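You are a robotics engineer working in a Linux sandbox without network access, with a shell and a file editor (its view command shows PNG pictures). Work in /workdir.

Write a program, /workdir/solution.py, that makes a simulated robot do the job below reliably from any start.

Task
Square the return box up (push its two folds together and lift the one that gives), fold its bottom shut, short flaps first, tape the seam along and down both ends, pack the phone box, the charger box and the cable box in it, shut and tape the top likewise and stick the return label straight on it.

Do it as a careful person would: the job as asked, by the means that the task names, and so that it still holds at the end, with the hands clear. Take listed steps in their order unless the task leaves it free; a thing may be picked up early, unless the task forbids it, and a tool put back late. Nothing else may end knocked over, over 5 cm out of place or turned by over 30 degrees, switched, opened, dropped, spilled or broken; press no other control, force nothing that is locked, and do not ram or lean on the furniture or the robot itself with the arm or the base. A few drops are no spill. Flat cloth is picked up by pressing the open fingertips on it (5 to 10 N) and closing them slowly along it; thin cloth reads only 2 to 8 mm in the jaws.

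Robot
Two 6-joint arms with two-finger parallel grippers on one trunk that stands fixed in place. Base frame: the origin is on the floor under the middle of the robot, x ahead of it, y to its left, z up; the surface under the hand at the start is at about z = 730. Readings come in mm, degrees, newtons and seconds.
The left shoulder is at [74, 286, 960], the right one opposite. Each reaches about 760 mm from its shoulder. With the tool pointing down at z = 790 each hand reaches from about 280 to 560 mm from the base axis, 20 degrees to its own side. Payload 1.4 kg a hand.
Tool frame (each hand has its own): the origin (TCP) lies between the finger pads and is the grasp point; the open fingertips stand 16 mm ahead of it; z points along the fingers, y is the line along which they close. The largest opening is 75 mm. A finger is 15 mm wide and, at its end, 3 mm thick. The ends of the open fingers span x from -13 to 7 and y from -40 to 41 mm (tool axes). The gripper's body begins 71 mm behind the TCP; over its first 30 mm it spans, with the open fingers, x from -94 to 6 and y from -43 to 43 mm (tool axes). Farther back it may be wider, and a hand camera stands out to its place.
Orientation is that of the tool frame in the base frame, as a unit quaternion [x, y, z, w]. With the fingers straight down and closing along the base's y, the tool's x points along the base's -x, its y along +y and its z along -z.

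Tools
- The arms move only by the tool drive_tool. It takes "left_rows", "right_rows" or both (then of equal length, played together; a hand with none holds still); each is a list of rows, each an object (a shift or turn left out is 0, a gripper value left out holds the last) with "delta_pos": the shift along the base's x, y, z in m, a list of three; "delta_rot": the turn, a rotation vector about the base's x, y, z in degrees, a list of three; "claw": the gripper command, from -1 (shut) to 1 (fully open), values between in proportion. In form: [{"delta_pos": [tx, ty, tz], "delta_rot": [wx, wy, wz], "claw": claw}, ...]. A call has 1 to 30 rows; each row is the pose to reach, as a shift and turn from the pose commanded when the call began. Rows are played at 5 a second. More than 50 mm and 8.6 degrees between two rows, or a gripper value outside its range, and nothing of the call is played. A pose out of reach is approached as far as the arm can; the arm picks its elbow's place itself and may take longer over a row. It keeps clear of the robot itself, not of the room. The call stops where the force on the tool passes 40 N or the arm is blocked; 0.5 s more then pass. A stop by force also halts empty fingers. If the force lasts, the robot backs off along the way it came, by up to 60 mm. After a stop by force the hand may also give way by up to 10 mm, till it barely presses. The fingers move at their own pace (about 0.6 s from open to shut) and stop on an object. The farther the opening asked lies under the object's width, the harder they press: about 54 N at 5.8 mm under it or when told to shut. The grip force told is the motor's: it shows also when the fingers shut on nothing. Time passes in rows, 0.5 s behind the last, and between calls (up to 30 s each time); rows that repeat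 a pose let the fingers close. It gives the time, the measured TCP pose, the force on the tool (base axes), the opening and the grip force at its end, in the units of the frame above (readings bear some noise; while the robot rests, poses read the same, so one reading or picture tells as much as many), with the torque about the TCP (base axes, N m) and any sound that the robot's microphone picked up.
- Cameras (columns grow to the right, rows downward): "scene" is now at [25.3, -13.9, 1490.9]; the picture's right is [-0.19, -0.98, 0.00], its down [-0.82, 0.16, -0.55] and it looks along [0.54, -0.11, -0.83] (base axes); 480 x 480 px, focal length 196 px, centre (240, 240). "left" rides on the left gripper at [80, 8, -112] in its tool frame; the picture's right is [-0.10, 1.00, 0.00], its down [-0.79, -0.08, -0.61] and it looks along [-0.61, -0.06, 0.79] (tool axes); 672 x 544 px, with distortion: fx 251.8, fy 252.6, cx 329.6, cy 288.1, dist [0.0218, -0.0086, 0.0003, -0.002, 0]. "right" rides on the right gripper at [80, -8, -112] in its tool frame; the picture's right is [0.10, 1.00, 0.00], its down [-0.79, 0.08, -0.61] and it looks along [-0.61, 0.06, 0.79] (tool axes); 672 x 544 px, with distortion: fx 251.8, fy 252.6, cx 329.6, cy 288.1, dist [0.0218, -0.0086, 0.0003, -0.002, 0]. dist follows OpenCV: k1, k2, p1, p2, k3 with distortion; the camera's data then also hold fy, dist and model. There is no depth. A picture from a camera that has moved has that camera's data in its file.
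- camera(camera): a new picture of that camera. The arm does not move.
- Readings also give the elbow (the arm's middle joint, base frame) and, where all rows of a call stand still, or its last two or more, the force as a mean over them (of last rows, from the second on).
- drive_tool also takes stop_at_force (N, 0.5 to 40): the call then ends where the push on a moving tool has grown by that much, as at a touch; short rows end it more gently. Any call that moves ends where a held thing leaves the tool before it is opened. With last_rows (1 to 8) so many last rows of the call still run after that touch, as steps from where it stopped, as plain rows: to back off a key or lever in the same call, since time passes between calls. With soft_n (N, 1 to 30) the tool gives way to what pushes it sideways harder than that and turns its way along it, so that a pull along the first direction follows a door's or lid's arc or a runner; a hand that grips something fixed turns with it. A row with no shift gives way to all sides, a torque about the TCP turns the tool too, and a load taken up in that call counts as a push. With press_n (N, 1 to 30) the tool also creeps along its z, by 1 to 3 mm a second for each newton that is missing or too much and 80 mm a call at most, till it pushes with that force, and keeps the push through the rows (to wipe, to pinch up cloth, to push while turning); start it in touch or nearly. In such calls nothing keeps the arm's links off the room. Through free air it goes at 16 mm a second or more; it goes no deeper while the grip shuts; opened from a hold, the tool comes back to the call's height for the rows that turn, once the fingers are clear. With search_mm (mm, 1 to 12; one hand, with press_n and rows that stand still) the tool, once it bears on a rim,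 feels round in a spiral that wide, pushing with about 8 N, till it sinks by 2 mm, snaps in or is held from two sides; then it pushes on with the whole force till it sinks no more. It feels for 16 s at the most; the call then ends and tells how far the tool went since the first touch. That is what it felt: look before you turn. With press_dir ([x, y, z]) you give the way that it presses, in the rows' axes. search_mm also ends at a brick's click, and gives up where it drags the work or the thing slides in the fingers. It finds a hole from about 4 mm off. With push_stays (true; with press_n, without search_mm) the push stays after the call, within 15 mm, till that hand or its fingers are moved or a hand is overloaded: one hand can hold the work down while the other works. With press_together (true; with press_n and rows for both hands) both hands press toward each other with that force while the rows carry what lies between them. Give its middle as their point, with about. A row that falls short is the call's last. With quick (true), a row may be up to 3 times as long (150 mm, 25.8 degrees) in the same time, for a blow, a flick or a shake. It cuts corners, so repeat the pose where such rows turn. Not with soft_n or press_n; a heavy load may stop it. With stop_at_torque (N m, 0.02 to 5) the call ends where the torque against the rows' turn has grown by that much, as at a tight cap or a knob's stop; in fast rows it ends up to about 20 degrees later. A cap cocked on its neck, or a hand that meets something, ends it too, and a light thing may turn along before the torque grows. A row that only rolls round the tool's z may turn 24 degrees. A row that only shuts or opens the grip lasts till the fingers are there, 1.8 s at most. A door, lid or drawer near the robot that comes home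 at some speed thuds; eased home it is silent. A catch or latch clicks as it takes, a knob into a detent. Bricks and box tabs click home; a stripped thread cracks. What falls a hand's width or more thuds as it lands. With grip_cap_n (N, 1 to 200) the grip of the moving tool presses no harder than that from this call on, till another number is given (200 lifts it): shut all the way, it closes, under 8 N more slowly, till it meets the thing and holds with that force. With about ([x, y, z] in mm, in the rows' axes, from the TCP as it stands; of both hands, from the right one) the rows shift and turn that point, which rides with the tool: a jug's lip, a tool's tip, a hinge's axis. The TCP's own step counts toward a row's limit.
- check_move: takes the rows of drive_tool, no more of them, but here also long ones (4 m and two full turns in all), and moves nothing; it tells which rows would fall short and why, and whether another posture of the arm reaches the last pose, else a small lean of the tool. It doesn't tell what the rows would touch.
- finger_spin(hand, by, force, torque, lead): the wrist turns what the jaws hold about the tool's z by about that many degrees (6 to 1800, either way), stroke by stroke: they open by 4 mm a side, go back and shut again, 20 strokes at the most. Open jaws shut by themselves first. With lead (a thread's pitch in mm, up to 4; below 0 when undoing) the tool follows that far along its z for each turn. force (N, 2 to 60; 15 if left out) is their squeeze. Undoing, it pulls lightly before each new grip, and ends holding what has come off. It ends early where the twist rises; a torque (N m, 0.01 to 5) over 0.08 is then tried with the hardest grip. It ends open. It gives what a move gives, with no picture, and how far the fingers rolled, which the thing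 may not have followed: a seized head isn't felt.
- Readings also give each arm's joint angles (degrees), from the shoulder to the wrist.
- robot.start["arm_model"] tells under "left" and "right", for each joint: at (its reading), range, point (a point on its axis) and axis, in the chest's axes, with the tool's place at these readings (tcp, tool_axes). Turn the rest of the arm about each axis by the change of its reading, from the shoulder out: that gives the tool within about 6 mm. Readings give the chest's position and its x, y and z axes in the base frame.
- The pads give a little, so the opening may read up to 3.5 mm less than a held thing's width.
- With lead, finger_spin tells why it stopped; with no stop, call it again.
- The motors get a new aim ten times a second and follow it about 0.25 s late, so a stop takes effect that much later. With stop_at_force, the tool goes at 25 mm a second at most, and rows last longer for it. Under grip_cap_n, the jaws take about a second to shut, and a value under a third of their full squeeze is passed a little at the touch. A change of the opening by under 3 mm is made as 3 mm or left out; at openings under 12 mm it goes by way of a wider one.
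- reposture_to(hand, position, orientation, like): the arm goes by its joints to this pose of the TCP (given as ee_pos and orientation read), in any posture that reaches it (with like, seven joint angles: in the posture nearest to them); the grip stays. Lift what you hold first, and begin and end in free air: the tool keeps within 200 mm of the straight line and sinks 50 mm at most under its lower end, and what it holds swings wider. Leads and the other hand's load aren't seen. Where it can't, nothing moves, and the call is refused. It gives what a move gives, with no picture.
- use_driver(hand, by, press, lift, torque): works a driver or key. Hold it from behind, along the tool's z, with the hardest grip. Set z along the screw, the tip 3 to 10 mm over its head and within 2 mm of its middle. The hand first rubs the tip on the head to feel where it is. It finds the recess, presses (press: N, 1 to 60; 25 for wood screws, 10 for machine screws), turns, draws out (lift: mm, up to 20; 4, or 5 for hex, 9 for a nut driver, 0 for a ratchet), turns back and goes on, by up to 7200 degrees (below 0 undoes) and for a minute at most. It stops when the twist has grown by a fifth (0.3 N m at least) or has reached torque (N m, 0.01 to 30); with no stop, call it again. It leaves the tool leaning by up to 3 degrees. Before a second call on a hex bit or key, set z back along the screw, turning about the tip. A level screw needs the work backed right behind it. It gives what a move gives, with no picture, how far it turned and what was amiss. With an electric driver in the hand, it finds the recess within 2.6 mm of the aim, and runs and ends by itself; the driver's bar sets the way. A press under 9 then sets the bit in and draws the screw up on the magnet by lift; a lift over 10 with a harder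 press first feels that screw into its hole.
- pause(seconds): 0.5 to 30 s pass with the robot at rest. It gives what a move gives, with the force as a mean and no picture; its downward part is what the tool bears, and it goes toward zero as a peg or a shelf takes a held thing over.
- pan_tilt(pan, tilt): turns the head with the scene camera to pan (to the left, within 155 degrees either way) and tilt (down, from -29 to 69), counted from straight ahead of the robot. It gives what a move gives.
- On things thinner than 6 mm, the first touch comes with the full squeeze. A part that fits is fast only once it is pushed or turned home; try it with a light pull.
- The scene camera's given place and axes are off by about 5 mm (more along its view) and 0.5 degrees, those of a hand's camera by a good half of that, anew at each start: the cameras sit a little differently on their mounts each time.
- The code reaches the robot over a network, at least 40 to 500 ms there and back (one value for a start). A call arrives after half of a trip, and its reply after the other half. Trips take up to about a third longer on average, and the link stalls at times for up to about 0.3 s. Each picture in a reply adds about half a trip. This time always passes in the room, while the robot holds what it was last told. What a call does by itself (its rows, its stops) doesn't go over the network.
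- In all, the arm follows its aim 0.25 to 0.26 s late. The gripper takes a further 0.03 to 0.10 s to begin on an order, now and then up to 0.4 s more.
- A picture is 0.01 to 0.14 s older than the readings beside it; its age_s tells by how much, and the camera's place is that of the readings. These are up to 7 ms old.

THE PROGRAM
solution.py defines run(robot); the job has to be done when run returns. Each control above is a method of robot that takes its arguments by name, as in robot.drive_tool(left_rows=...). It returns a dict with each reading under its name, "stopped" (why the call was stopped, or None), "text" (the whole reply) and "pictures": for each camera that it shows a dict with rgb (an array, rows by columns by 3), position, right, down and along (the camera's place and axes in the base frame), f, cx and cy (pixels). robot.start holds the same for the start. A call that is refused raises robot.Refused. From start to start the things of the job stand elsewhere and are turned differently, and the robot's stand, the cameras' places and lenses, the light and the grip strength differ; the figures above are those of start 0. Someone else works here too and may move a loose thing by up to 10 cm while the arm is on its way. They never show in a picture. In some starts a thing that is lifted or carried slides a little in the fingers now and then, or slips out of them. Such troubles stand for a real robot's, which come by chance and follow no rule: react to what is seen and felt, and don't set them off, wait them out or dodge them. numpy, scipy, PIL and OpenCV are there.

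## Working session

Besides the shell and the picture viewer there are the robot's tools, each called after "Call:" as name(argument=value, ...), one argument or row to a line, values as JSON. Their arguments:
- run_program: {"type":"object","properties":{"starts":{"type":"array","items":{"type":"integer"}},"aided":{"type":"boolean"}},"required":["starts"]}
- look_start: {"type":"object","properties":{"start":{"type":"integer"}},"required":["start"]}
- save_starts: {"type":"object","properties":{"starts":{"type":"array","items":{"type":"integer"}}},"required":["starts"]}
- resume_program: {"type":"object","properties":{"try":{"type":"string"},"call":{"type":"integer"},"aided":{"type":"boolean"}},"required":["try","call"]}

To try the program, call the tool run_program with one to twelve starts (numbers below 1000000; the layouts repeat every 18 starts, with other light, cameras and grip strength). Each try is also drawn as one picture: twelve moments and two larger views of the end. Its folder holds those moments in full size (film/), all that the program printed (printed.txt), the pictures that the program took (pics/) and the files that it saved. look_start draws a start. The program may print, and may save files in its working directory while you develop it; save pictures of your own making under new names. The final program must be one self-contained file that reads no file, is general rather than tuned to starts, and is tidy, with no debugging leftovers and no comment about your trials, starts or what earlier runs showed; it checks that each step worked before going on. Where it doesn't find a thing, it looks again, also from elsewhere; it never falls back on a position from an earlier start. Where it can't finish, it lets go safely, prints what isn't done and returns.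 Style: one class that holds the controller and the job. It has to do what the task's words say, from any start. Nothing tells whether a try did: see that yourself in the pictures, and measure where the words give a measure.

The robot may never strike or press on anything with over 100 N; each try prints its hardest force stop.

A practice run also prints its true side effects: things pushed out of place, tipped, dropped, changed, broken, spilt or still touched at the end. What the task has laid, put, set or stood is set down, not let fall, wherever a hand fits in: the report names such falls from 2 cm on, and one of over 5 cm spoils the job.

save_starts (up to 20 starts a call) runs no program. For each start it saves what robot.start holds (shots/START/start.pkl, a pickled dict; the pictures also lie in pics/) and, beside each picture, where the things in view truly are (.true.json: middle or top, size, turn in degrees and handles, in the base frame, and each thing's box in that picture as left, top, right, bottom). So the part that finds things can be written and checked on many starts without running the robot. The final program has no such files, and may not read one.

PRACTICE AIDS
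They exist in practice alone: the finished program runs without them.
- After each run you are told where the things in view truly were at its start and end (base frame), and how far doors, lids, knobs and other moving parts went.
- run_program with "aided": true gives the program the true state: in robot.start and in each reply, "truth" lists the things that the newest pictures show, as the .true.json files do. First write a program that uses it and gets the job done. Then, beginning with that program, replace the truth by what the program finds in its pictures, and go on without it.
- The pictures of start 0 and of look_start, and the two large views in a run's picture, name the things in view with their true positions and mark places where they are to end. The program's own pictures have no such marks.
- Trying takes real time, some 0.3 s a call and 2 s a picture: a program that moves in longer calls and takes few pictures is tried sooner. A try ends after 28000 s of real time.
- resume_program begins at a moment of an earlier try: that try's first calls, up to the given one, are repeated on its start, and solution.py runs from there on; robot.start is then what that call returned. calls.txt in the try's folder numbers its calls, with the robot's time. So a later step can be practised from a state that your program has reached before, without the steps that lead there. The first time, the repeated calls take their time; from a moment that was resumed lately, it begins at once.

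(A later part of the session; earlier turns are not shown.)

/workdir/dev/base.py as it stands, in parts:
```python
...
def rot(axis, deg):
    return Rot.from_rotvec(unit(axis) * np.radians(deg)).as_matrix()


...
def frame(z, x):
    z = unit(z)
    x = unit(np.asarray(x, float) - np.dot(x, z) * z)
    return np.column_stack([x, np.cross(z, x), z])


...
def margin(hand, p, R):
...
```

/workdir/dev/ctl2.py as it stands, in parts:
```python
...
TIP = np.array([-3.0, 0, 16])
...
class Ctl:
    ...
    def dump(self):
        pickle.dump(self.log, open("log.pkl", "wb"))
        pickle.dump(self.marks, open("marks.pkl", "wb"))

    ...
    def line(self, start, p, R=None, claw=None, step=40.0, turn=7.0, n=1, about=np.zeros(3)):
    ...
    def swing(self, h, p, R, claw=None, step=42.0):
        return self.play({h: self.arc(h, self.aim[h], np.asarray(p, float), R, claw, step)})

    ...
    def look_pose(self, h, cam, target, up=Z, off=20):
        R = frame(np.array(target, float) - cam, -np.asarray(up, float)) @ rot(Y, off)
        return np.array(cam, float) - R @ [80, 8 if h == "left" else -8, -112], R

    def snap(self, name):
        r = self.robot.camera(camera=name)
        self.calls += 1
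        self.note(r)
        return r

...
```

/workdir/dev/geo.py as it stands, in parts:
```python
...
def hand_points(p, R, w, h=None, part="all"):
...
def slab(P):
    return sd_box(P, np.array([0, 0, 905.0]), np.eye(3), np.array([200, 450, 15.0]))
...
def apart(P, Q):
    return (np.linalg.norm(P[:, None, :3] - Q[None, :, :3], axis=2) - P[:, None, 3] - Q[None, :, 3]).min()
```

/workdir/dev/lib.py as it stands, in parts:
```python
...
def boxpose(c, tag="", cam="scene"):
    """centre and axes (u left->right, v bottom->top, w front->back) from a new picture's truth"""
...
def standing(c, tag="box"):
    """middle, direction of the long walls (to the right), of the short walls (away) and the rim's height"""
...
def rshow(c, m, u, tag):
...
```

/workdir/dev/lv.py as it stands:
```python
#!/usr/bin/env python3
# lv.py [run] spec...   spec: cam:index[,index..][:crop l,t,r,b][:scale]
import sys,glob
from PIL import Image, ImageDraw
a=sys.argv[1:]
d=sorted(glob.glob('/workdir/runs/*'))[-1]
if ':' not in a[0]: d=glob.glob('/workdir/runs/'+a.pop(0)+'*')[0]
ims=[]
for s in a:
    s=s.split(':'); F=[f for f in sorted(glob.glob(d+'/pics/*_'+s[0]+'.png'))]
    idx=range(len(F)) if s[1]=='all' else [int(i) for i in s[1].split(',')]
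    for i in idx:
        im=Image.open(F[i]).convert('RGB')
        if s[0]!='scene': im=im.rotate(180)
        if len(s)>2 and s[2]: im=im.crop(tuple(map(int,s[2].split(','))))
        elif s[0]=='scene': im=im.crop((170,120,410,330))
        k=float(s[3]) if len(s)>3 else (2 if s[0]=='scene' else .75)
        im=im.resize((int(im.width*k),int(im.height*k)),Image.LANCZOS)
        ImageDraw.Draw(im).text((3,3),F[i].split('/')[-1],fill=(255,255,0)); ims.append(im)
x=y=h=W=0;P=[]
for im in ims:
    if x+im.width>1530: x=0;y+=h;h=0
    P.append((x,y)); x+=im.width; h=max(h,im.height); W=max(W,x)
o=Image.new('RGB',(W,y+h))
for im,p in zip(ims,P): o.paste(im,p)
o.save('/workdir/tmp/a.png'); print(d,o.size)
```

View /workdir/tmp/a.png

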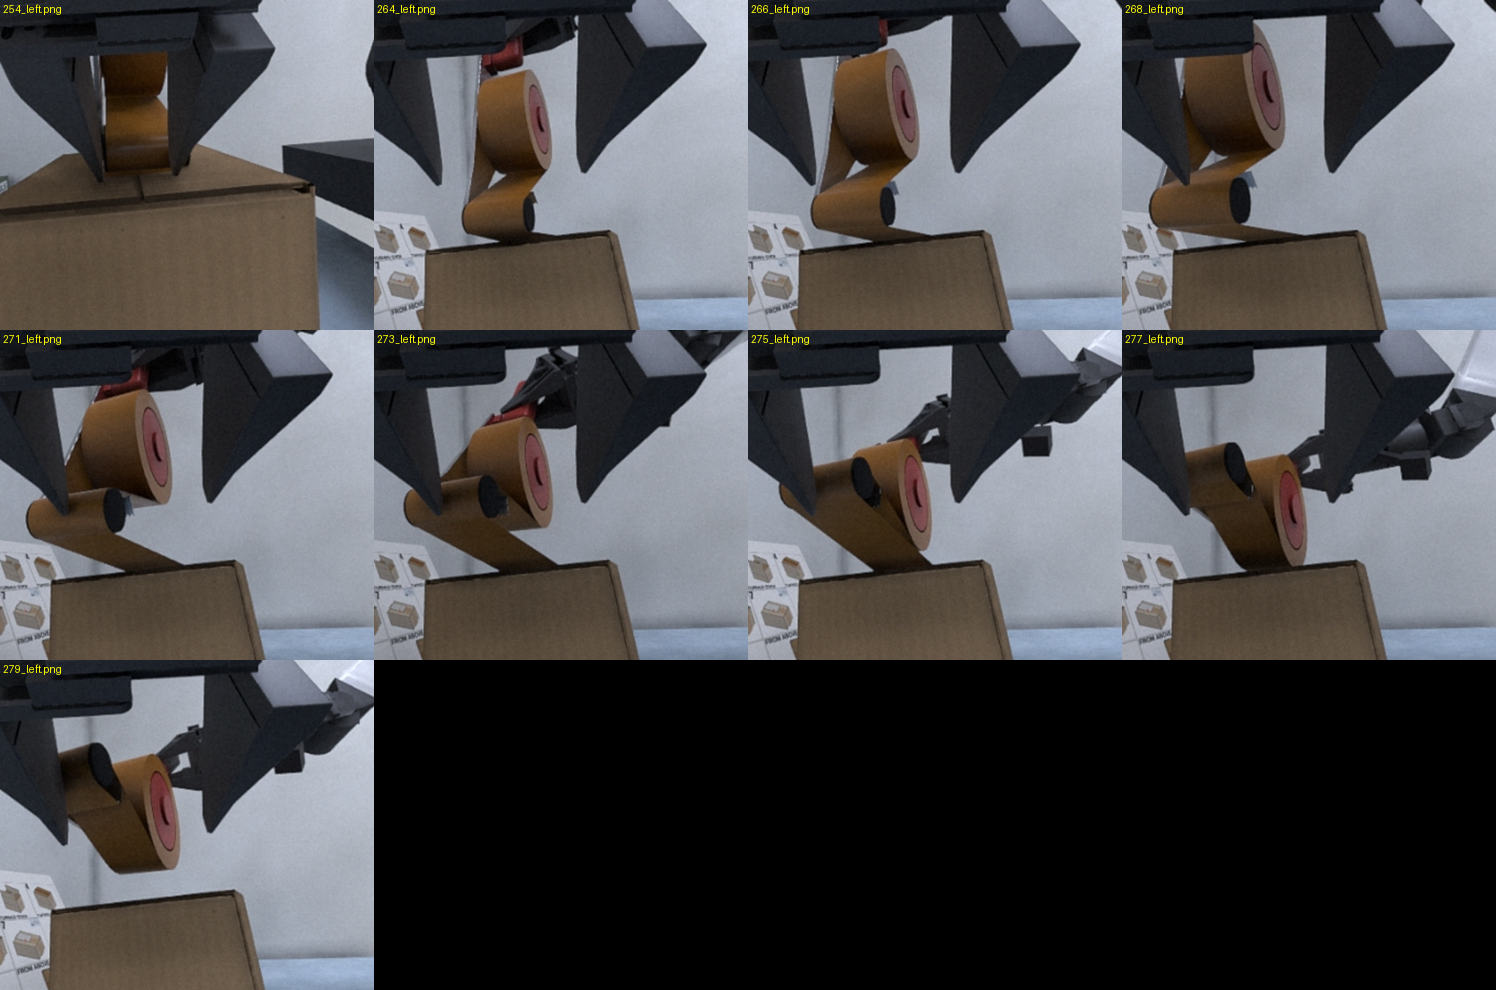

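```bash
cd /workdir/dev; cat > t3.py <<'E'
from geo import *
import itertools,pickle
def flipped(t): return frame(-Z, X) @ rot(Y, t)
def default(t): return frame(-Z, -X) @ rot(Y, -t)
rol=np.array([140.5,-49.5,0])
dirn=lambda a:np.array([np.cos(np.radians(a)),np.sin(np.radians(a)),0])
def gun(pos,th,d,H,gx0):
    gz=np.cross(Z,d); gx=-(Z*np.cos(np.radians(th))+d*np.sin(np.radians(th)))
    G=np.column_stack([gx,np.cross(gz,gx),gz])
    return pos+G@(np.array([gx0,-17,-4.])-rol),G@H,pos-G@rol,G
if __name__=='__main__':
  res=[]
  for (nm,H),gx0,az,bx,by in itertools.product([('f%d'%t,flipped(t)) for t in(-15,0,15,28)]+[('d%d'%t,default(t)) for t in (0,20,35,50)],(-48,),range(90,200,15),(360,400,440,480),(-240,-160,-80,0,80)):
    d=dirn(az); worst=99; sl=99
    for top in (894,829):
      for a,z,ths in ((-112,-50,(-12,-25)),(-108,10,(-12,-25)),(0,13,(0,20)),(108,10,(46,)),(112,-50,(46,)),(112,-50,(28,))):
        b=(-99,0)
        for th in ths:
            p,R,_,_=gun(np.array([bx,by,top+z])+a*d,th,d,H,gx0); m=margin('right',p,R)
            if m>b[0]: b=(m,p,R)
        worst=min(worst,b[0])
        if worst<6: break
        if top<850: sl=min(sl,slab(hand_points(b[1],b[2],22,'right')))
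      if worst<6: break
    if worst>=6 and sl>12: res.append((az,nm,bx,by,int(worst),int(sl)))
  for az in range(90,200,15):
    print(az,sorted([r[1:] for r in res if r[0]==az],key=lambda r:-min(r[3],r[4]))[:9])
  pickle.dump(res,open('../tmp/t3.pkl','wb'))
E
time python3 t3.py
```

```text
90 [('f15', 480, -240, 27, 40), ('f15', 440, -240, 23, 43), ('f28', 480, -240, 23, 38), ('f15', 480, -160, 22, 33), ('f28', 440, -240, 21, 40), ('f15', 400, -240, 19, 44), ('f28', 400, -240, 19, 39), ('f15', 440, -160, 18, 36), ('f0', 480, -240, 15, 39)]
105 [('f15', 480, -240, 37, 46), ('f15', 440, -240, 32, 41), ('f15', 480, -160, 31, 41), ('f28', 480, -240, 31, 46), ('f15', 440, -160, 27, 41), ('f15', 480, -80, 27, 34), ('f28', 440, -240, 27, 30), ('f28', 480, -160, 27, 40), ('f28', 440, -160, 24, 30)]
120 [('f15', 480, -160, 37, 37), ('f15', 480, -80, 39, 37), ('f15', 480, 0, 35, 34), ('f28', 480, -240, 36, 33), ('f28', 480, -160, 36, 33), ('f28', 480, -80, 32, 33), ('f15', 480, -240, 23, 37), ('f28', 480, 0, 20, 30)]
135 [('f15', 480, -80, 35, 28), ('f15', 480, 0, 44, 28), ('f15', 480, 80, 46, 28), ('f15', 480, -160, 21, 28), ('f15', 480, -240, 6, 28)]
150 []
165 []
180 []
195 []
real	0m1.836s
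user	0m1.921s
sys	0m0.032s
```

```bash
cd /workdir/dev; cat > t4.py <<'E'
from t3 import *
def gunpts():
    P=[(140.5,-49.5,z,13) for z in(-16,0,14)]
    P+=[(32+40*np.cos(a),8.5+40*np.sin(a),z,15) for a in np.radians(range(0,360,30)) for z in(-15,13)]
    P+=[(x,-17,0,18) for x in range(-140,-20,24)]+[(x,y,z,12) for x,y in((110,-42),(85,-35),(105,-15)) for z in(-17,12)]
    return np.array(P,float)
GP=gunpts(); TIP=np.array([-3,0,16.])
def rightset(m,d,H,poses):
    A=[];B=[]
    for a,z,th in poses:
        p,R,g,G=gun(m+a*d+z*Z,th,d,H,-48)
        A.append(hand_points(p,R,22,'right')); B.append(np.c_[g+GP[:,:3]@G.T,GP[:,3]])
    return np.vstack(A),np.vstack(B)
if __name__=='__main__':
 for az,bx,by in((90,440,-160),(105,440,-160),(105,480,-80),(120,460,-160),(120,470,-80),(120,470,0),(135,470,-140),(135,470,-80),(135,470,0),(135,470,60)):
  d=dirn(az); w=np.cross(d,Z); m=np.array([bx,by,894.]); H=flipped(12)
  A,B=rightset(m,d,H,((108,10,46),(112,-50,46),(112,-50,28),(60,13,30),(0,13,0)))
  best=[]
  for a,ww in((-20,52),(30,52),(70,52)):
    for taz in range(-130,20,15):
      for tilt in(15,30,45,60,70):
        z=dirn(taz)*np.sin(np.radians(tilt))-Z*np.cos(np.radians(tilt))
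        for roll in range(-120,121,30):
            R=frame(z,-dirn(taz))@rot(Z,roll); p=m+a*d+ww*w-R@TIP
            mg=margin('left',p,R)
            if mg<8: continue
            L=hand_points(p,R,0,'left'); cg=apart(L,B)
            if cg<0: continue
            best.append((int(min(cg,apart(L,A)-10)),int(cg),int(mg),a,taz,tilt,roll))
  print(az,bx,by,sorted(best)[::-1][:4])
E
time python3 t4.py
```

```text
90 440 -160 []
105 440 -160 []
105 480 -80 []
120 460 -160 [(23, 23, 31, 70, -100, 60, -60), (23, 23, 23, 70, -100, 70, -30), (23, 23, 22, 70, -100, 70, -60), (21, 21, 34, 70, -85, 70, -60)]
120 470 -80 [(6, 7, 18, 70, -100, 70, -120), (3, 5, 18, 70, -100, 70, -90), (2, 2, 26, 70, -85, 70, -60), (1, 6, 28, 70, -100, 60, -120)]
120 470 0 []
135 470 -140 [(30, 30, 23, 30, -100, 70, 0), (30, 30, 23, 30, -100, 70, -30), (28, 28, 35, 30, -85, 70, -30), (28, 28, 29, 30, -100, 60, -30)]
135 470 -80 [(30, 30, 20, 30, -100, 70, 0), (30, 30, 20, 30, -100, 70, -30), (28, 28, 30, 30, -100, 60, -30), (28, 28, 29, 30, -85, 70, -30)]
135 470 0 [(22, 22, 20, 70, -85, 70, -60), (20, 20, 20, 70, -85, 70, -90), (19, 19, 21, 70, -85, 70, -30), (18, 18, 20, 70, -85, 70, -120)]
135 470 60 []
real	0m21.492s
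user	0m19.523s
sys	0m2.157s
```

```bash
cd /workdir/dev; cat > e26.py <<'E'

START, RESUME = 7, ("044_start7", "edge")

def go(c, robot):
    if robot.start["right_gripper_width"] < 10 and type(robot).__name__ != "Fake": return
    m, u, w = standing(c)
    c.swing("left", *c.look_pose("left", m + [60, 400, -90], m + [0, 100, -20], off=10), 1)
    roll(c, m, u, 92, 16, 30, turn=4); rshow(c, m, u, "lean")
    roll(c, m, u, 112, 10, 44, turn=4); rshow(c, m, u, "lean"); c.snap("left")
    for a, z in ((116, -8), (110, -20), (106, -35), (102, -50)):
        roll(c, m, u, a, z, 46, step=5); rshow(c, m, u, "down"); boxpose(c, cam="left")
    for th in (40, 34, 28):
        roll(c, m, u, 106, -50, th, turn=3); rshow(c, m, u, "cut")
    roll(c, m, u, 140, -30, 28); c.snap("left")
    roll(c, m, u, 140, 60, 10); boxpose(c, cam="left")
E
./mk e26.py
```

```text
calls 0    go(c, robot)
    ~~^^^^^^^^^^
  File "/workdir/solution.py", line 738, in go
    c.swing("left", *c.look_pose("left", m + [60, 400, -90], m + [0, 100, -20], off=10), 1)
    ~~~~~~~^^^^^^^^^^^^^^^^^^^^^^^^^^^^^^^^^^^^^^^^^^^^^^^^^^^^^^^^^^^^^^^^^^^^^^^^^^^^^^^^
  File "/workdir/solution.py", line 282, in swing
    return self.play({h: self.arc(h, self.aim[h], np.asarray(p, float), R, claw, step)})
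           ~~~~~~~~~^^^^^^^^^^^^^^^^^^^^^^^^^^^^^^^^^^^^^^^^^^^^^^^^^^^^^^^^^^^^^^^^^^^^
  File "/workdir/solution.py", line 200, in play
    raise RuntimeError("out of reach %s %s %s" % (h, p, q))
RuntimeError: out of reach left [385.56  68.67 888.69] [ 10.61  53.13  86.09  90.41  26.17 110.67]
```

```bash
cd /workdir/dev; sed -i 's/c.look_pose("left", m + \[60, 400, -90\], m + \[0, 100, -20\], off=10)/c.look_pose("left", m + [20, 480, -30], m + [60, 100, -20], off=5)/' e26.py; ./mk e26.py
```

```text
calls 0 c, robot)
    ~~^^^^^^^^^^
  File "/workdir/solution.py", line 738, in go
    c.swing("left", *c.look_pose("left", m + [20, 480, -30], m + [60, 100, -20], off=5), 1)
    ~~~~~~~^^^^^^^^^^^^^^^^^^^^^^^^^^^^^^^^^^^^^^^^^^^^^^^^^^^^^^^^^^^^^^^^^^^^^^^^^^^^^^^^
  File "/workdir/solution.py", line 282, in swing
    return self.play({h: self.arc(h, self.aim[h], np.asarray(p, float), R, claw, step)})
           ~~~~~~~~~^^^^^^^^^^^^^^^^^^^^^^^^^^^^^^^^^^^^^^^^^^^^^^^^^^^^^^^^^^^^^^^^^^^^
  File "/workdir/solution.py", line 200, in play
    raise RuntimeError("out of reach %s %s %s" % (h, p, q))
RuntimeError: out of reach left [424.26 181.44 916.93] [  -6.47   39.43   93.58   83.39    8.82 -125.9 ]
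```

```bash
cd /workdir/dev; cat >> lib.py <<'E'

def peek(c, h, cam, target, claw=1):
    best = max(((margin(h, *c.look_pose(h, np.array(cam, float), target, rot(np.array(target) - cam, r) @ Z, off)) - .1 * abs(r), r, off) for r in range(-90, 91, 15) for off in (-15, -5, 5, 15, 25)))
    c.swing(h, *c.look_pose(h, np.array(cam, float), target, rot(np.array(target) - cam, best[1]) @ Z, best[2]), claw)
E
sed -i 's/c.swing("left", \*c.look_pose("left", m + \[20, 480, -30\], m + \[60, 100, -20\], off=5), 1)/peek(c, "left", m + [-20, 500, -10], m + [0, 100, -20])/' e26.py; ./mk e26.py
```

```text
calls 12 OK
```

Call:
resume_program(
  try="044_start7",
  call=210,
  aided=true,
)

```text
start 7: the program ran to its end; ended at 462 s after 20 calls; force stops 0; side effects: wc gun is still touched; picture: runs/045_start7/film.png
truly, at the start (base frame, mm): return box middle [505.0, -211.0, 732.0], turned -106.0 degrees; phone box middle [645.0, 193.0, 745.0], turned 156.0 degrees; return box inside top [467.0, -199.0, 803.0], turned -106.0 degrees; charger box middle [359.0, 53.0, 747.0], turned -37.0 degrees; cable box middle [525.0, 16.0, 743.0], turned -146.0 degrees; return label middle [647.0, 22.0, 805.0], turned -92.0 degrees; return box front bottom flap middle [427.0, -188.0, 732.0], turned to 0.0 degrees (shut 90.0, open 0.0); return box left bottom flap middle [438.0, -165.0, 738.0], turned to 0.0 degrees (shut 90.0, open 0.0); return box back bottom flap middle [388.0, -322.0, 741.0], turned to 0.0 degrees (shut 90.0, open 0.0); return box left wall middle [512.0, -187.0, 738.0], turned to 2.0 degrees (shut 90.0, open 0.0); return box back wall middle [466.0, -345.0, 741.0], turned to 178.0 degrees (shut 90.0, open 0.0); return box left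 top flap middle [587.0, -209.0, 738.0], turned to 0.0 degrees (shut 90.0, open 0.0); return box front top flap middle [583.0, -234.0, 732.0], turned to 0.0 degrees (shut 90.0, open 0.0); return box back top flap middle [544.0, -368.0, 741.0], turned to 0.0 degrees (shut 90.0, open 0.0); label feeder middle [673.0, 21.0, 767.0], turned -92.0 degrees
truly, at the end (base frame, mm): return box middle [343.0, -169.0, 846.0], turned -87.0 degrees; phone box middle [645.0, 193.0, 745.0], turned 156.0 degrees; charger box middle [302.0, 298.0, 747.0], turned 0.0 degrees; cable box middle [503.0, 304.0, 743.0], turned 89.0 degrees; return label middle [647.0, 22.0, 805.0], turned -92.0 degrees; red tape gun middle [406.0, -42.0, 1100.0], turned -68.0 degrees; return box left wall middle [411.0, -69.0, 846.0], turned to 89.9 degrees (shut 90.0, open 0.0); return box left top flap middle [411.0, -69.0, 769.0], turned to 0.0 degrees (shut 90.0, open 0.0); return box front bottom flap middle [379.0, -168.0, 892.0], turned to 90.3 degrees (shut 90.0, open 0.0); return box back bottom flap middle [451.0, -164.0, 892.0], turned to 90.2 degrees (shut 90.0, open 0.0); return box back wall middle [487.0, -163.0, 846.0], turned to 90.1 degrees (shut 90.0, open 0.0); label feeder middle [673.0, 21.0, 767.0], turned -92.0 degrees; return box front top flap middle [344.0, -169.0, 765.0], turned to 0.6 degrees (shut 90.0, open 0.0); return box back top flap middle [486.0, -163.0, 765.0], turned to 1.6 degrees (shut 90.0, open 0.0)
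truly, parts that move: return box front bottom flap turns from 90 (shut) to 0 (open) degrees: 0 at the start, 0 to 90.4 on the way, 90.3 at the end; return box left bottom flap turns from 90 (shut) to 0 (open) degrees: 0 at the start, 0 to 90 on the way, 90 at the end; return box back bottom flap turns from 90 (shut) to 0 (open) degrees: 0 at the start, 0 to 90.3 on the way, 90.2 at the end; return box left wall turns from 90 (shut) to 0 (open) degrees: 2 at the start, 2 to 89.9 on the way, 89.9 at the end; return box back wall turns from 90 (shut) to 0 (open) degrees: 178 at the start, 90.1 to 178 on the way, 90.1 at the end; return box left top flap turns from 90 (shut) to 0 (open) degrees: 0 at the start, 0 to 0 on the way, 0 at the end; return box front top flap turns from 90 (shut) to 0 (open) degrees: 0 at the start, 0 to 0.6 on the way, 0.6 at the end; return box back top flap turns from 90 (shut) to 0 (open) degrees: 0 at the start, 0 to 1.7 on the way, 1.6 at the end
box #211 [ 415. -165.  846.] u az -88 el -0 v [-0.  0. -1.] walls 90 90 ? bot lrfb 90 ? 90 90 top 0 ? 1 2
lean a 95 z 18 side -2 th 29 F [ 0.3 -0.  -0.3] w 21.9
lean a 112 z 14 side -2 th 43 F [ 0.   0.3 -0.9] w 21.9
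down a 119 z -2 side -4 th 45 F [ 0.2  0.6 -1.3] w 21.9
 #217 [ 415. -165.  846.] u az -88 el -0 v [-0.  0. -1.] walls 90 90 ? bot lrfb ? ? 90 90 top 0 ? 1 2
down a 111 z -18 side -2 th 46 F [ 0.1  0.7 -1.2] w 21.9
 #219 [ 415. -165.  846.] u az -88 el -0 v [-0.  0. -1.] walls 90 90 ? bot lrfb ? ? 90 90 top 0 ? 1 2
down a 110 z -30 side -3 th 45 F [ 0.5  1.1 -0.6] w 21.9
 #221 [ 415. -165.  846.] u az -88 el -0 v [-0.  0. -1.] walls 90 90 ? bot lrfb ? ? 90 90 top 0 ? 1 2
down a 106 z -42 side -2 th 45 F [0.7 1.4 0.3] w 21.9
 #223 [ 415. -165.  846.] u az -88 el -0 v [-0.  0. -1.] walls 90 90 ? bot lrfb ? ? 90 90 top 0 ? 1 2
cut a 109 z -46 side -3 th 40 F [ 0.3  1.2 -0.3] w 21.9
cut a 109 z -47 side -3 th 34 F [ 0.1  1.1 -0.8] w 21.9
cut a 112 z -46 side -4 th 27 F [ 0.3  1.3 -0.2] w 21.9
 #230 [ 415. -166.  846.] u az -88 el -0 v [-0.  0. -1.] walls 90 90 ? bot lrfb ? ? 90 90 top 0 ? 1 2
```

```bash
cd /workdir/dev; ./lv.py left:all::0.55
```

```text
/workdir/runs/045_start7 (1476, 598)
```

View /workdir/tmp/a.png

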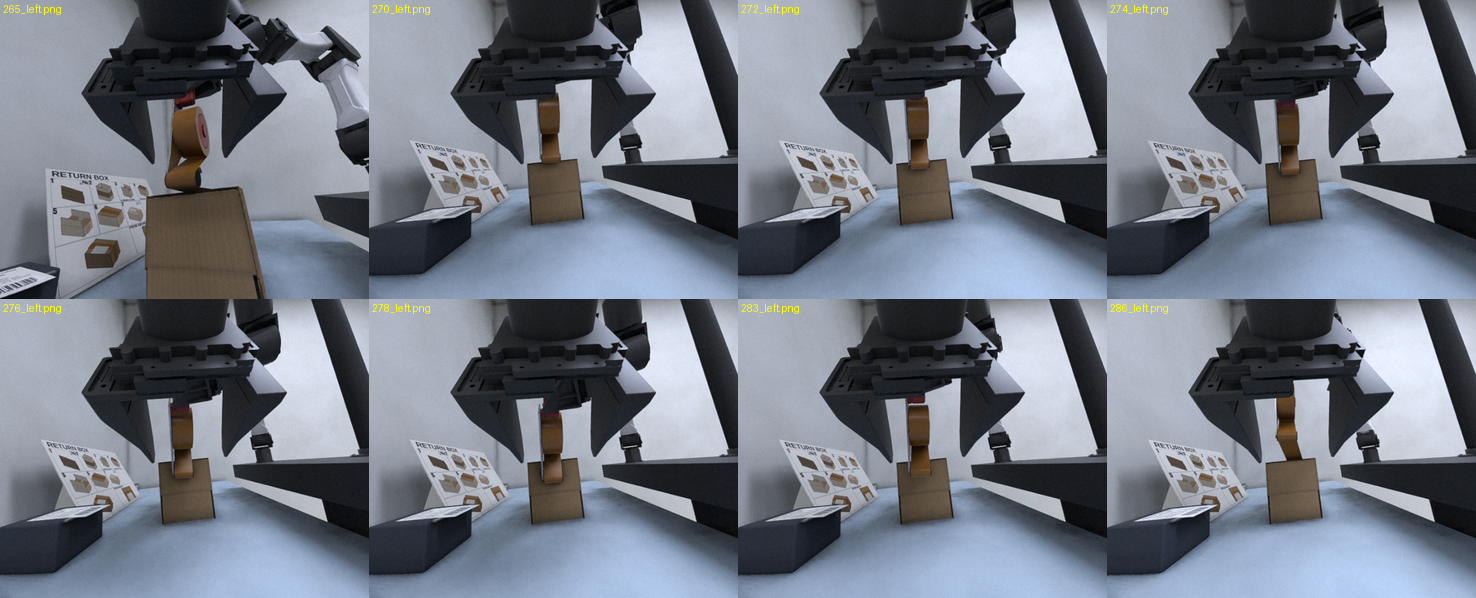

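```bash
cd /workdir/dev; cat > t5.py <<'E'
from t4 import *
for az,bx,by in((120,440,-180),(120,455,-200),(126,440,-170),(126,455,-170),(126,455,-210),(132,455,-170),(132,470,-170),(132,455,-130)):
  d=dirn(az); w=np.cross(d,Z); line=[]
  for t in (5,12,20):
    H=flipped(t); worst=99; sl=99
    for top in (894,829):
      for a,z,th in ((-125,-50,-20),(-108,10,-20),(0,13,0),(108,10,46),(112,-50,46),(112,-50,28)):
        p,R,_,_=gun(np.array([bx,by,top+z])+a*d,th,d,H,-48); worst=min(worst,margin('right',p,R)); sl=min(sl,slab(hand_points(p,R,22,'right')))
    line.append((t,int(worst),int(sl)))
  m=np.array([bx,by,894.]); H=flipped(12)
  A,B=rightset(m,d,H,((108,10,46),(112,-50,46),(112,-50,28),(60,13,30),(0,13,0)))
  best=[]
  for a,ww in((0,54),(35,54),(70,54)):
    for rel in range(-70,-19,10):
      taz=az-180+rel
      for tilt in(45,55,65):
        z=dirn(taz)*np.sin(np.radians(tilt))-Z*np.cos(np.radians(tilt))
        for roll in range(-90,31,30):
            R=frame(z,-dirn(taz))@rot(Z,roll); p=m+a*d+ww*w-R@TIP
            mg=min(margin('left',p,R),margin('left',p+40*Z,R),margin('left',p-65*Z,R))
            if mg<10: continue
            L=hand_points(p,R,0,'left'); cg=apart(L[12:],B)
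            if cg<0: continue
            best.append((int(min(cg,apart(L,A)-10)),int(mg),a,rel,tilt,roll))
  print(az,bx,by,line,[max([b for b in best if b[4]==t],default=None) for t in(45,55,65)])
E
time python3 t5.py
```

```text
120 440 -180 [(5, 14, 17), (12, 25, 16), (20, 32, 3)] [(11, 30, 70, -30, 45, -60), (25, 25, 70, -40, 55, -60), (28, 12, 70, -50, 65, -30)]
120 455 -200 [(5, 12, 17), (12, 24, 31), (20, 31, 18)] [(11, 10, 70, -30, 45, -60), (26, 13, 70, -40, 55, -30), (27, 29, 70, -40, 65, -30)]
126 440 -170 [(5, 11, 11), (12, 21, 8), (20, 29, -5)] [(25, 31, 70, -40, 45, -60), (28, 34, 35, -40, 55, -30), (30, 25, 35, -50, 65, -30)]
126 455 -170 [(5, 11, 17), (12, 23, 23), (20, 30, 9)] [(25, 21, 70, -40, 45, -60), (28, 24, 35, -40, 55, -30), (30, 11, 35, -50, 65, -30)]
126 455 -210 [(5, 7, 17), (12, 17, 23), (20, 24, 9)] [(17, 29, 70, -30, 45, -30), (27, 33, 70, -40, 55, -30), (28, 33, 35, -40, 65, -30)]
132 455 -170 [(5, 8, 11), (12, 18, 12), (20, 25, 2)] [(25, 38, 70, -40, 45, -60), (30, 18, 35, -50, 55, -30), (30, 30, 35, -50, 65, -30)]
132 470 -170 [(5, 8, 17), (12, 20, 25), (20, 26, 17)] [(25, 30, 70, -40, 45, -60), (28, 33, 35, -40, 55, -30), (30, 29, 35, -50, 65, -30)]
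132 455 -130 [(5, 12, 11), (12, 25, 12), (20, 30, 2)] [(25, 42, 70, -40, 45, -60), (30, 30, 35, -50, 55, -30), (30, 28, 35, -50, 65, -30)]
real	0m13.918s
user	0m11.974s
sys	0m2.042s
```

```bash
cd /workdir/dev; ls; cat base.py; cat ctl2.py
```

```text
base.py
camlib.py
ctl0.py
ctl1.py
ctl2.py
dry.py
e1.py
e10.py
e11.py
e12.py
e13.py
e14.py
e15.py
e16.py
e17.py
e18.py
e19.py
e2.py
e20.py
e21.py
e22.py
e23.py
e24.py
e25.py
e26.py
e3.py
e4.py
e5.py
e6.py
e7.py
e8.py
e9.py
edgefit.py
errmodel.py
geo.py
kin.py
lay.py
lg.py
lib.py
lv.py
mk
pr.sh
t1.py
t2.py
t3.py
t4.py
t5.py
v.py
import numpy as np
import cv2
from scipy.spatial.transform import Rotation as Rot

np.set_printoptions(precision=2, suppress=True, linewidth=170)
HANDS = ("left", "right")
X, Y, Z = np.eye(3)
LIM = np.array([[-148, 173], [-88, 118], [2, 175], [-88, 88], [2, 178], [-118, 118]], float)


def unit(v):
    v = np.asarray(v, float)
    return v / np.linalg.norm(v)


def rot(axis, deg):
    return Rot.from_rotvec(unit(axis) * np.radians(deg)).as_matrix()


def rotvec(R):
    return np.degrees(Rot.from_matrix(R).as_rotvec())


def frame(z, x):
    z = unit(z)
    x = unit(np.asarray(x, float) - np.dot(x, z) * z)
    return np.column_stack([x, np.cross(z, x), z])


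DOWN = frame(-Z, -X)


def ik(hand, p, R):
    """joint angles (6) as read, or None"""
    s = 1.0 if hand == "left" else -1.0
    w = np.asarray(p, float) - 166.3 * R[:, 2] - 44.0 * R[:, 0] - [60.0, 300.0 * s, 960.0]
    az = np.arctan2(w[1], w[0])
    e = np.array([np.cos(az), np.sin(az), 0.0])
    n = np.cross(Z, e)
    z = R[:, 2]
    side = np.arcsin(np.clip(z @ n, -1, 1))
    pitch = np.arctan2(z @ e, z[2])
    if pitch < -np.pi / 4:
        pitch += 2 * np.pi
    r = w @ e - 20.0 - 74.0 * np.sin(pitch)
    h = w[2] - 74.0 * np.cos(pitch)
    a, b = 264.0, np.hypot(245.0, 60.0)
    c = (r * r + h * h - a * a - b * b) / (2 * a * b)
    if abs(c) > 1:
        return None
    bend = np.arccos(c)
    q2 = np.arctan2(r, h) - np.arctan2(b * np.sin(bend), a + b * np.cos(bend))
    q3 = bend + np.arctan2(60.0, 245.0)
    a6 = np.cos(pitch) * e - np.sin(pitch) * Z
    roll = np.arctan2(np.cross(a6, R[:, 0]) @ z, a6 @ R[:, 0])
    return np.degrees([-s * az, q2, q3, pitch - q2 - q3, np.pi / 2 + s * side, -s * roll])


def margin(hand, p, R):
    q = ik(hand, p, R)
    if q is None:
        return -99.0
    m = np.minimum(q - LIM[:, 0], LIM[:, 1] - q)
    m[2] = min(m[2], q[2] - 20)
    return m.min()


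def fk_points(hand, q):
    s = 1.0 if hand == "left" else -1.0
    q = np.radians(q)
    az = -s * q[0]
    e = np.array([np.cos(az), np.sin(az), 0.0])
    n = np.cross(Z, e)
    d = lambda t: np.sin(t) * e + np.cos(t) * Z
    sh = np.array([60.0, 300.0 * s, 960.0]) + 20 * e
    el = sh + 264 * d(q[1])
    w5 = el + 245 * d(q[1] + q[2]) + 60 * d(q[1] + q[2] - np.pi / 2)
    pitch = q[1] + q[2] + q[3]
    w = w5 + 74 * d(pitch)
    side = s * (q[4] - np.pi / 2)
    z = np.cos(side) * d(pitch) + np.sin(side) * n
    x = rot(z, np.degrees(-s * q[5])) @ d(pitch + np.pi / 2)
    return sh, el, w5, w, w + 166.3 * z + 44 * x, frame(z, x)


def radial(hand, p, pitch, roll=0.0):
    e = np.array(p, float) - [60.0, 300.0 if hand == "left" else -300.0, p[2]]
    e = unit(e)
    return frame(np.sin(np.radians(pitch)) * e + np.cos(np.radians(pitch)) * Z, -e - Z * (pitch < 170)) @ rot(Z, roll)


def axes(h, q):
    s = 1.0 if h == "left" else -1.0
    sh, el, w5, w, tcp, R = fk_points(h, q)
    az = np.radians(-s * q[0])
    n = np.array([-np.sin(az), np.cos(az), 0.0])
    return np.array([-s * Z, n, n, n, -s * unit(np.cross(n, w - w5)), -s * R[:, 2]]), np.array([[60, 300 * s, 960.0], sh, el, w5, w, w])


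def torque(h, q, at, F, T=np.zeros(3)):
    a, o = axes(h, q)
    return (a * (np.cross(at - o, F) / 1000 + T)).sum(1)


STIFF = np.array([80, 80, 80, 10, 10, 10.0])

import pickle
OFFS = {7: {"left": [-0.86, 0.79, -2.13, 2.96, -1.07, -1.13], "right": [-0.38, -0.22, -0.5, 0.79, -0.41, -0.2]},
        6: {"left": [0.98, 1.17, -1.16, 1.09, 2.32, 0.89], "right": [-0.71, 1.89, -2.24, 3.15, 0.55, 0.77]}}
TIP = np.array([-3.0, 0, 16])


def fk(h, q):
    return fk_points(h, q)[4:]


def blend(a, b, t):
    return a[0] + (b[0] - a[0]) * t, Rot.from_rotvec(np.radians(rotvec(b[1] @ a[1].T)) * t).as_matrix() @ a[1]


def at(p, R, point=TIP):
    return np.asarray(p, float) - R @ point, R


def dirn(az, el=0.0):
    az, el = np.radians([az, el])
    return np.array([np.cos(az) * np.cos(el), np.sin(az) * np.cos(el), np.sin(el)])


class Ctl:
    def __init__(self, robot, start=7, resume=None):
        self.robot = robot
        self.now = robot.start
        self.off = {h: np.array(OFFS[start][h]) for h in HANDS}
        self.T = {}
        self.log = []
        self.mem = {}
        self.calls = 0
        self.bias = {h: np.zeros(6) for h in HANDS}
        self.loads = {h: [] for h in HANDS}
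        self.had = {h: [] for h in HANDS}
        self.marks = {}
        if resume:
            self.__dict__.update(pickle.load(open("/workdir/runs/%s/marks.pkl" % resume[0], "rb"))[resume[1]])
            if type(robot).__name__ == "Fake":
                robot.fake(self)
        else:
            self.cmd = {h: (self.read(h)[0], DOWN) for h in HANDS}
            self.aim = {h: self.pose(h) for h in HANDS}
            self.note(robot.start)

    def mark(self, name):
        import copy
        self.marks[name] = copy.deepcopy({k: getattr(self, k) for k in ("now", "T", "mem", "calls", "bias", "loads", "had", "cmd", "aim")})
        print("MARK", name, "call", self.calls)

    def dump(self):
        pickle.dump(self.log, open("log.pkl", "wb"))
        pickle.dump(self.marks, open("marks.pkl", "wb"))

    def defl(self, h, q, p, R, loads):
        return np.degrees(sum((torque(h, q, p + R @ a, np.asarray(F, float)) for a, F in loads), np.zeros(6)) / STIFF)

    def settle(self, h, n=2, gain=1.0):
        for _ in range(n):
            self.bias[h] = self.bias[h] + gain * (ik(h, *self.aim[h]) - ik(h, *self.pose(h)))
            self.play({h: [self.aim[h] + (None,)] * 2})

    def note(self, r):
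        for t in r.get("truth", []):
            self.T[t["name"].replace("return box ", "")] = t

    def read(self, h):
        return np.array(self.now[h + "_ee_pos"], float), Rot.from_quat(self.now[h + "_orientation"]).as_matrix()

    def pose(self, h):
        return fk(h, ik(h, *self.read(h)) + self.off[h])

    def force(self, h):
        return np.array(self.now[h + "_contact_force"], float)

    def felt(self, h, point=TIP):
        """force on the point, from the joints' give"""
        q = ik(h, *self.read(h)); p, R = self.read(h)
        dq = np.radians(q - ik(h, *self.cmd[h]))
        J = np.array([torque(h, q, p + R @ point, e) for e in np.eye(3)]).T
        w = 1 / np.array([.5, .7, .7, .07, .07, .07])
        return np.linalg.lstsq(J * w[:, None], dq * STIFF * w, rcond=None)[0]

    def play(self, paths, **kw):
        n = max(len(v) for v in paths.values())
        paths = {h: v + [v[-1]] * (n - len(v)) for h, v in paths.items()}
        conv = {}
        for h, v in paths.items():
            conv[h] = []
            for k, row in enumerate(v):
                p, R, c = row[:3]
                q = ik(h, p, R)
                if q is None or margin(h, p, R) < -1:
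                    raise RuntimeError("out of reach %s %s %s" % (h, p, q))
                t = min(1.0, (k + 1) / min(n, 4))
                d = self.defl(h, q, p, R, row[3]) if len(row) > 3 else t * self.defl(h, q, p, R, self.loads[h]) + (1 - t) * self.defl(h, q, p, R, self.had[h])
                conv[h].append(fk(h, q - self.off[h] + self.bias[h] - d) + (c,))
            if len(v[-1]) > 3:
                self.loads[h] = v[-1][3]
            self.had[h] = list(self.loads[h])
        fine = {h: [] for h in conv}
        for k in range(n):
            prev = {h: v[k - 1] if k else self.cmd[h] for h, v in conv.items()}
            m = int(max(max(np.linalg.norm(v[k][0] - prev[h][0]) / 48, np.linalg.norm(rotvec(v[k][1] @ prev[h][1].T)) / 8.3) for h, v in conv.items())) + 1
            for h, v in conv.items():
                fine[h] += [blend(prev[h], v[k], (j + 1) / m) + (v[k][2],) for j in range(m)]
        for i in range(0, len(fine[h]), 30):
            args = {}
            for h, v in fine.items():
                p0, R0 = self.cmd[h]
                rows = []
                for p, R, c in v[i:i + 30]:
                    row = {"delta_pos": ((p - p0) / 1000).tolist(), "delta_rot": rotvec(R @ R0.T).tolist()}
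                    if c is not None:
                        row["claw"] = float(c)
                    rows.append(row)
                args[h + "_rows"] = rows
            self.now = self.robot.drive_tool(**args, **kw)
            self.calls += 1
            for h, v in fine.items():
                self.cmd[h] = v[i:i + 30][-1][:2]
            self.log.append(({h: ik(h, *self.cmd[h]) for h in HANDS}, {k: v for k, v in self.now.items() if k not in ("pictures", "truth")}))
            extra = [l for l in self.now["text"].split("\n") if l.split(":")[0] not in self.now]
            if extra:
                print("TEXT", extra)
            for k in self.now:
                if "sound" in k or "heard" in k:
                    print(k, self.now[k])
            if self.now["stopped"]:
                print("STOPPED", self.now["stopped"])
                for h in paths:
                    self.cmd[h] = self.read(h)
                    self.aim[h] = self.pose(h)
                return False
        for h in paths:
            self.aim[h] = paths[h][-1][:2]
            if np.linalg.norm(self.read(h)[0] - self.cmd[h][0]) > 22 and np.linalg.norm(self.force(h)) < 4 and not self.loads[h]:
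                raise RuntimeError("fell short %s at %s wanted %s" % (h, self.read(h)[0], self.cmd[h][0]))
        return True

    def line(self, start, p, R=None, claw=None, step=40.0, turn=7.0, n=1, about=np.zeros(3)):
        p0, R0 = start[:2]
        p = np.asarray(p, float)
        R = R0 if R is None else R
        w = rotvec(R @ R0.T)
        n = max(n, int(np.ceil(max(np.linalg.norm(p - p0) / step, np.linalg.norm(w) / turn))))
        a0, a1 = p0 + R0 @ about, p + R @ about
        out = []
        for k in range(1, n + 1):
            Rk = Rot.from_rotvec(np.radians(w) * k / n).as_matrix() @ R0
            out.append((a0 + (a1 - a0) * k / n - Rk @ about, Rk, claw))
        return out

    def arc(self, h, start, p, R, claw=None, step=42.0):
        q0, q1 = ik(h, *start[:2]), ik(h, p, R)
        if q1 is None:
            raise RuntimeError("out of reach %s %s" % (h, p))
        n = 1
        while True:
            P = [fk(h, q0 + (q1 - q0) * k / n) for k in range(n + 1)]
            if all(np.linalg.norm(a[0] - b[0]) < step and np.linalg.norm(rotvec(a[1] @ b[1].T)) < 7.5 for a, b in zip(P, P[1:])):
                return [x + (claw,) for x in P[1:]]
            n += 1

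    def go(self, h, p, R=None, claw=None, step=40.0, turn=7.0, n=1, about=np.zeros(3), **kw):
        return self.play({h: self.line(self.aim[h], p, R, claw, step, turn, n, about)}, **kw)

    def by(self, h, d, **kw):
        return self.go(h, self.aim[h][0] + d, **kw)

    def both(self, L, R, claw=None, step=40.0, turn=7.0, n=1, about=np.zeros(3), **kw):
        n = max(len(self.line(self.aim[h], *t, step=step, turn=turn, n=n)) for h, t in zip(HANDS, (L, R)))
        return self.play({h: self.line(self.aim[h], *t, claw, step, turn, n, about) for h, t in zip(HANDS, (L, R))}, **kw)

    def swing(self, h, p, R, claw=None, step=42.0):
        return self.play({h: self.arc(h, self.aim[h], np.asarray(p, float), R, claw, step)})

    def grip(self, h, claw, n=4, **kw):
        return self.play({h: [self.aim[h] + (claw,)] * n}, **kw)

    def show(self, tag, hands=HANDS, point=TIP):
        for h in hands:
            p, R = self.pose(h)
            a = self.aim[h]
            print(tag, h[0], (p + R @ point).round(0), "err", (p + R @ point - a[0] - a[1] @ point).round(0), "F", self.felt(h, point).round(1), "w", self.now[h + "_gripper_width"])

    def look_pose(self, h, cam, target, up=Z, off=20):
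        R = frame(np.array(target, float) - cam, -np.asarray(up, float)) @ rot(Y, off)
        return np.array(cam, float) - R @ [80, 8 if h == "left" else -8, -112], R

    def snap(self, name):
        r = self.robot.camera(camera=name)
        self.calls += 1
        self.note(r)
        return r

    def state(self, tag="", cam="scene"):
        old, self.T = self.T, {}
        self.snap(cam)
        g = lambda n: "%s" % int(self.T[n]["now"]) if n in self.T else "?"
        b = self.T.get("inside", {})
        f = self.T.get("return box", {})
        print(tag, "#%d" % self.calls, "in", b.get("top"), b.get("yaw"), "front", f.get("centre"), f.get("yaw"), f.get("tilt"), "walls", g("left wall"), g("back wall"), g("right wall"),
              "bot lrfb", *[g(s + " bottom flap") for s in ("left", "right", "front", "back")], "top", *[g(s + " top flap") for s in ("left", "right", "front", "back")])
        self.T = {**old, **self.T}

    def park(self, h):
        s = 1 if h == "left" else -1
        p = np.array([300, 380 * s, 1000.0])
        self.swing(h, p, radial(h, p, 170))

    def best(self, h, p, z, xs):
        """the roll with the most room"""
        return max((frame(z, x) for x in xs), key=lambda R: margin(h, *at(p, R)))


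def run(robot):
    c = Ctl(robot, START, RESUME)
    try:
        go(c, robot)
    finally:
        c.dump()
```

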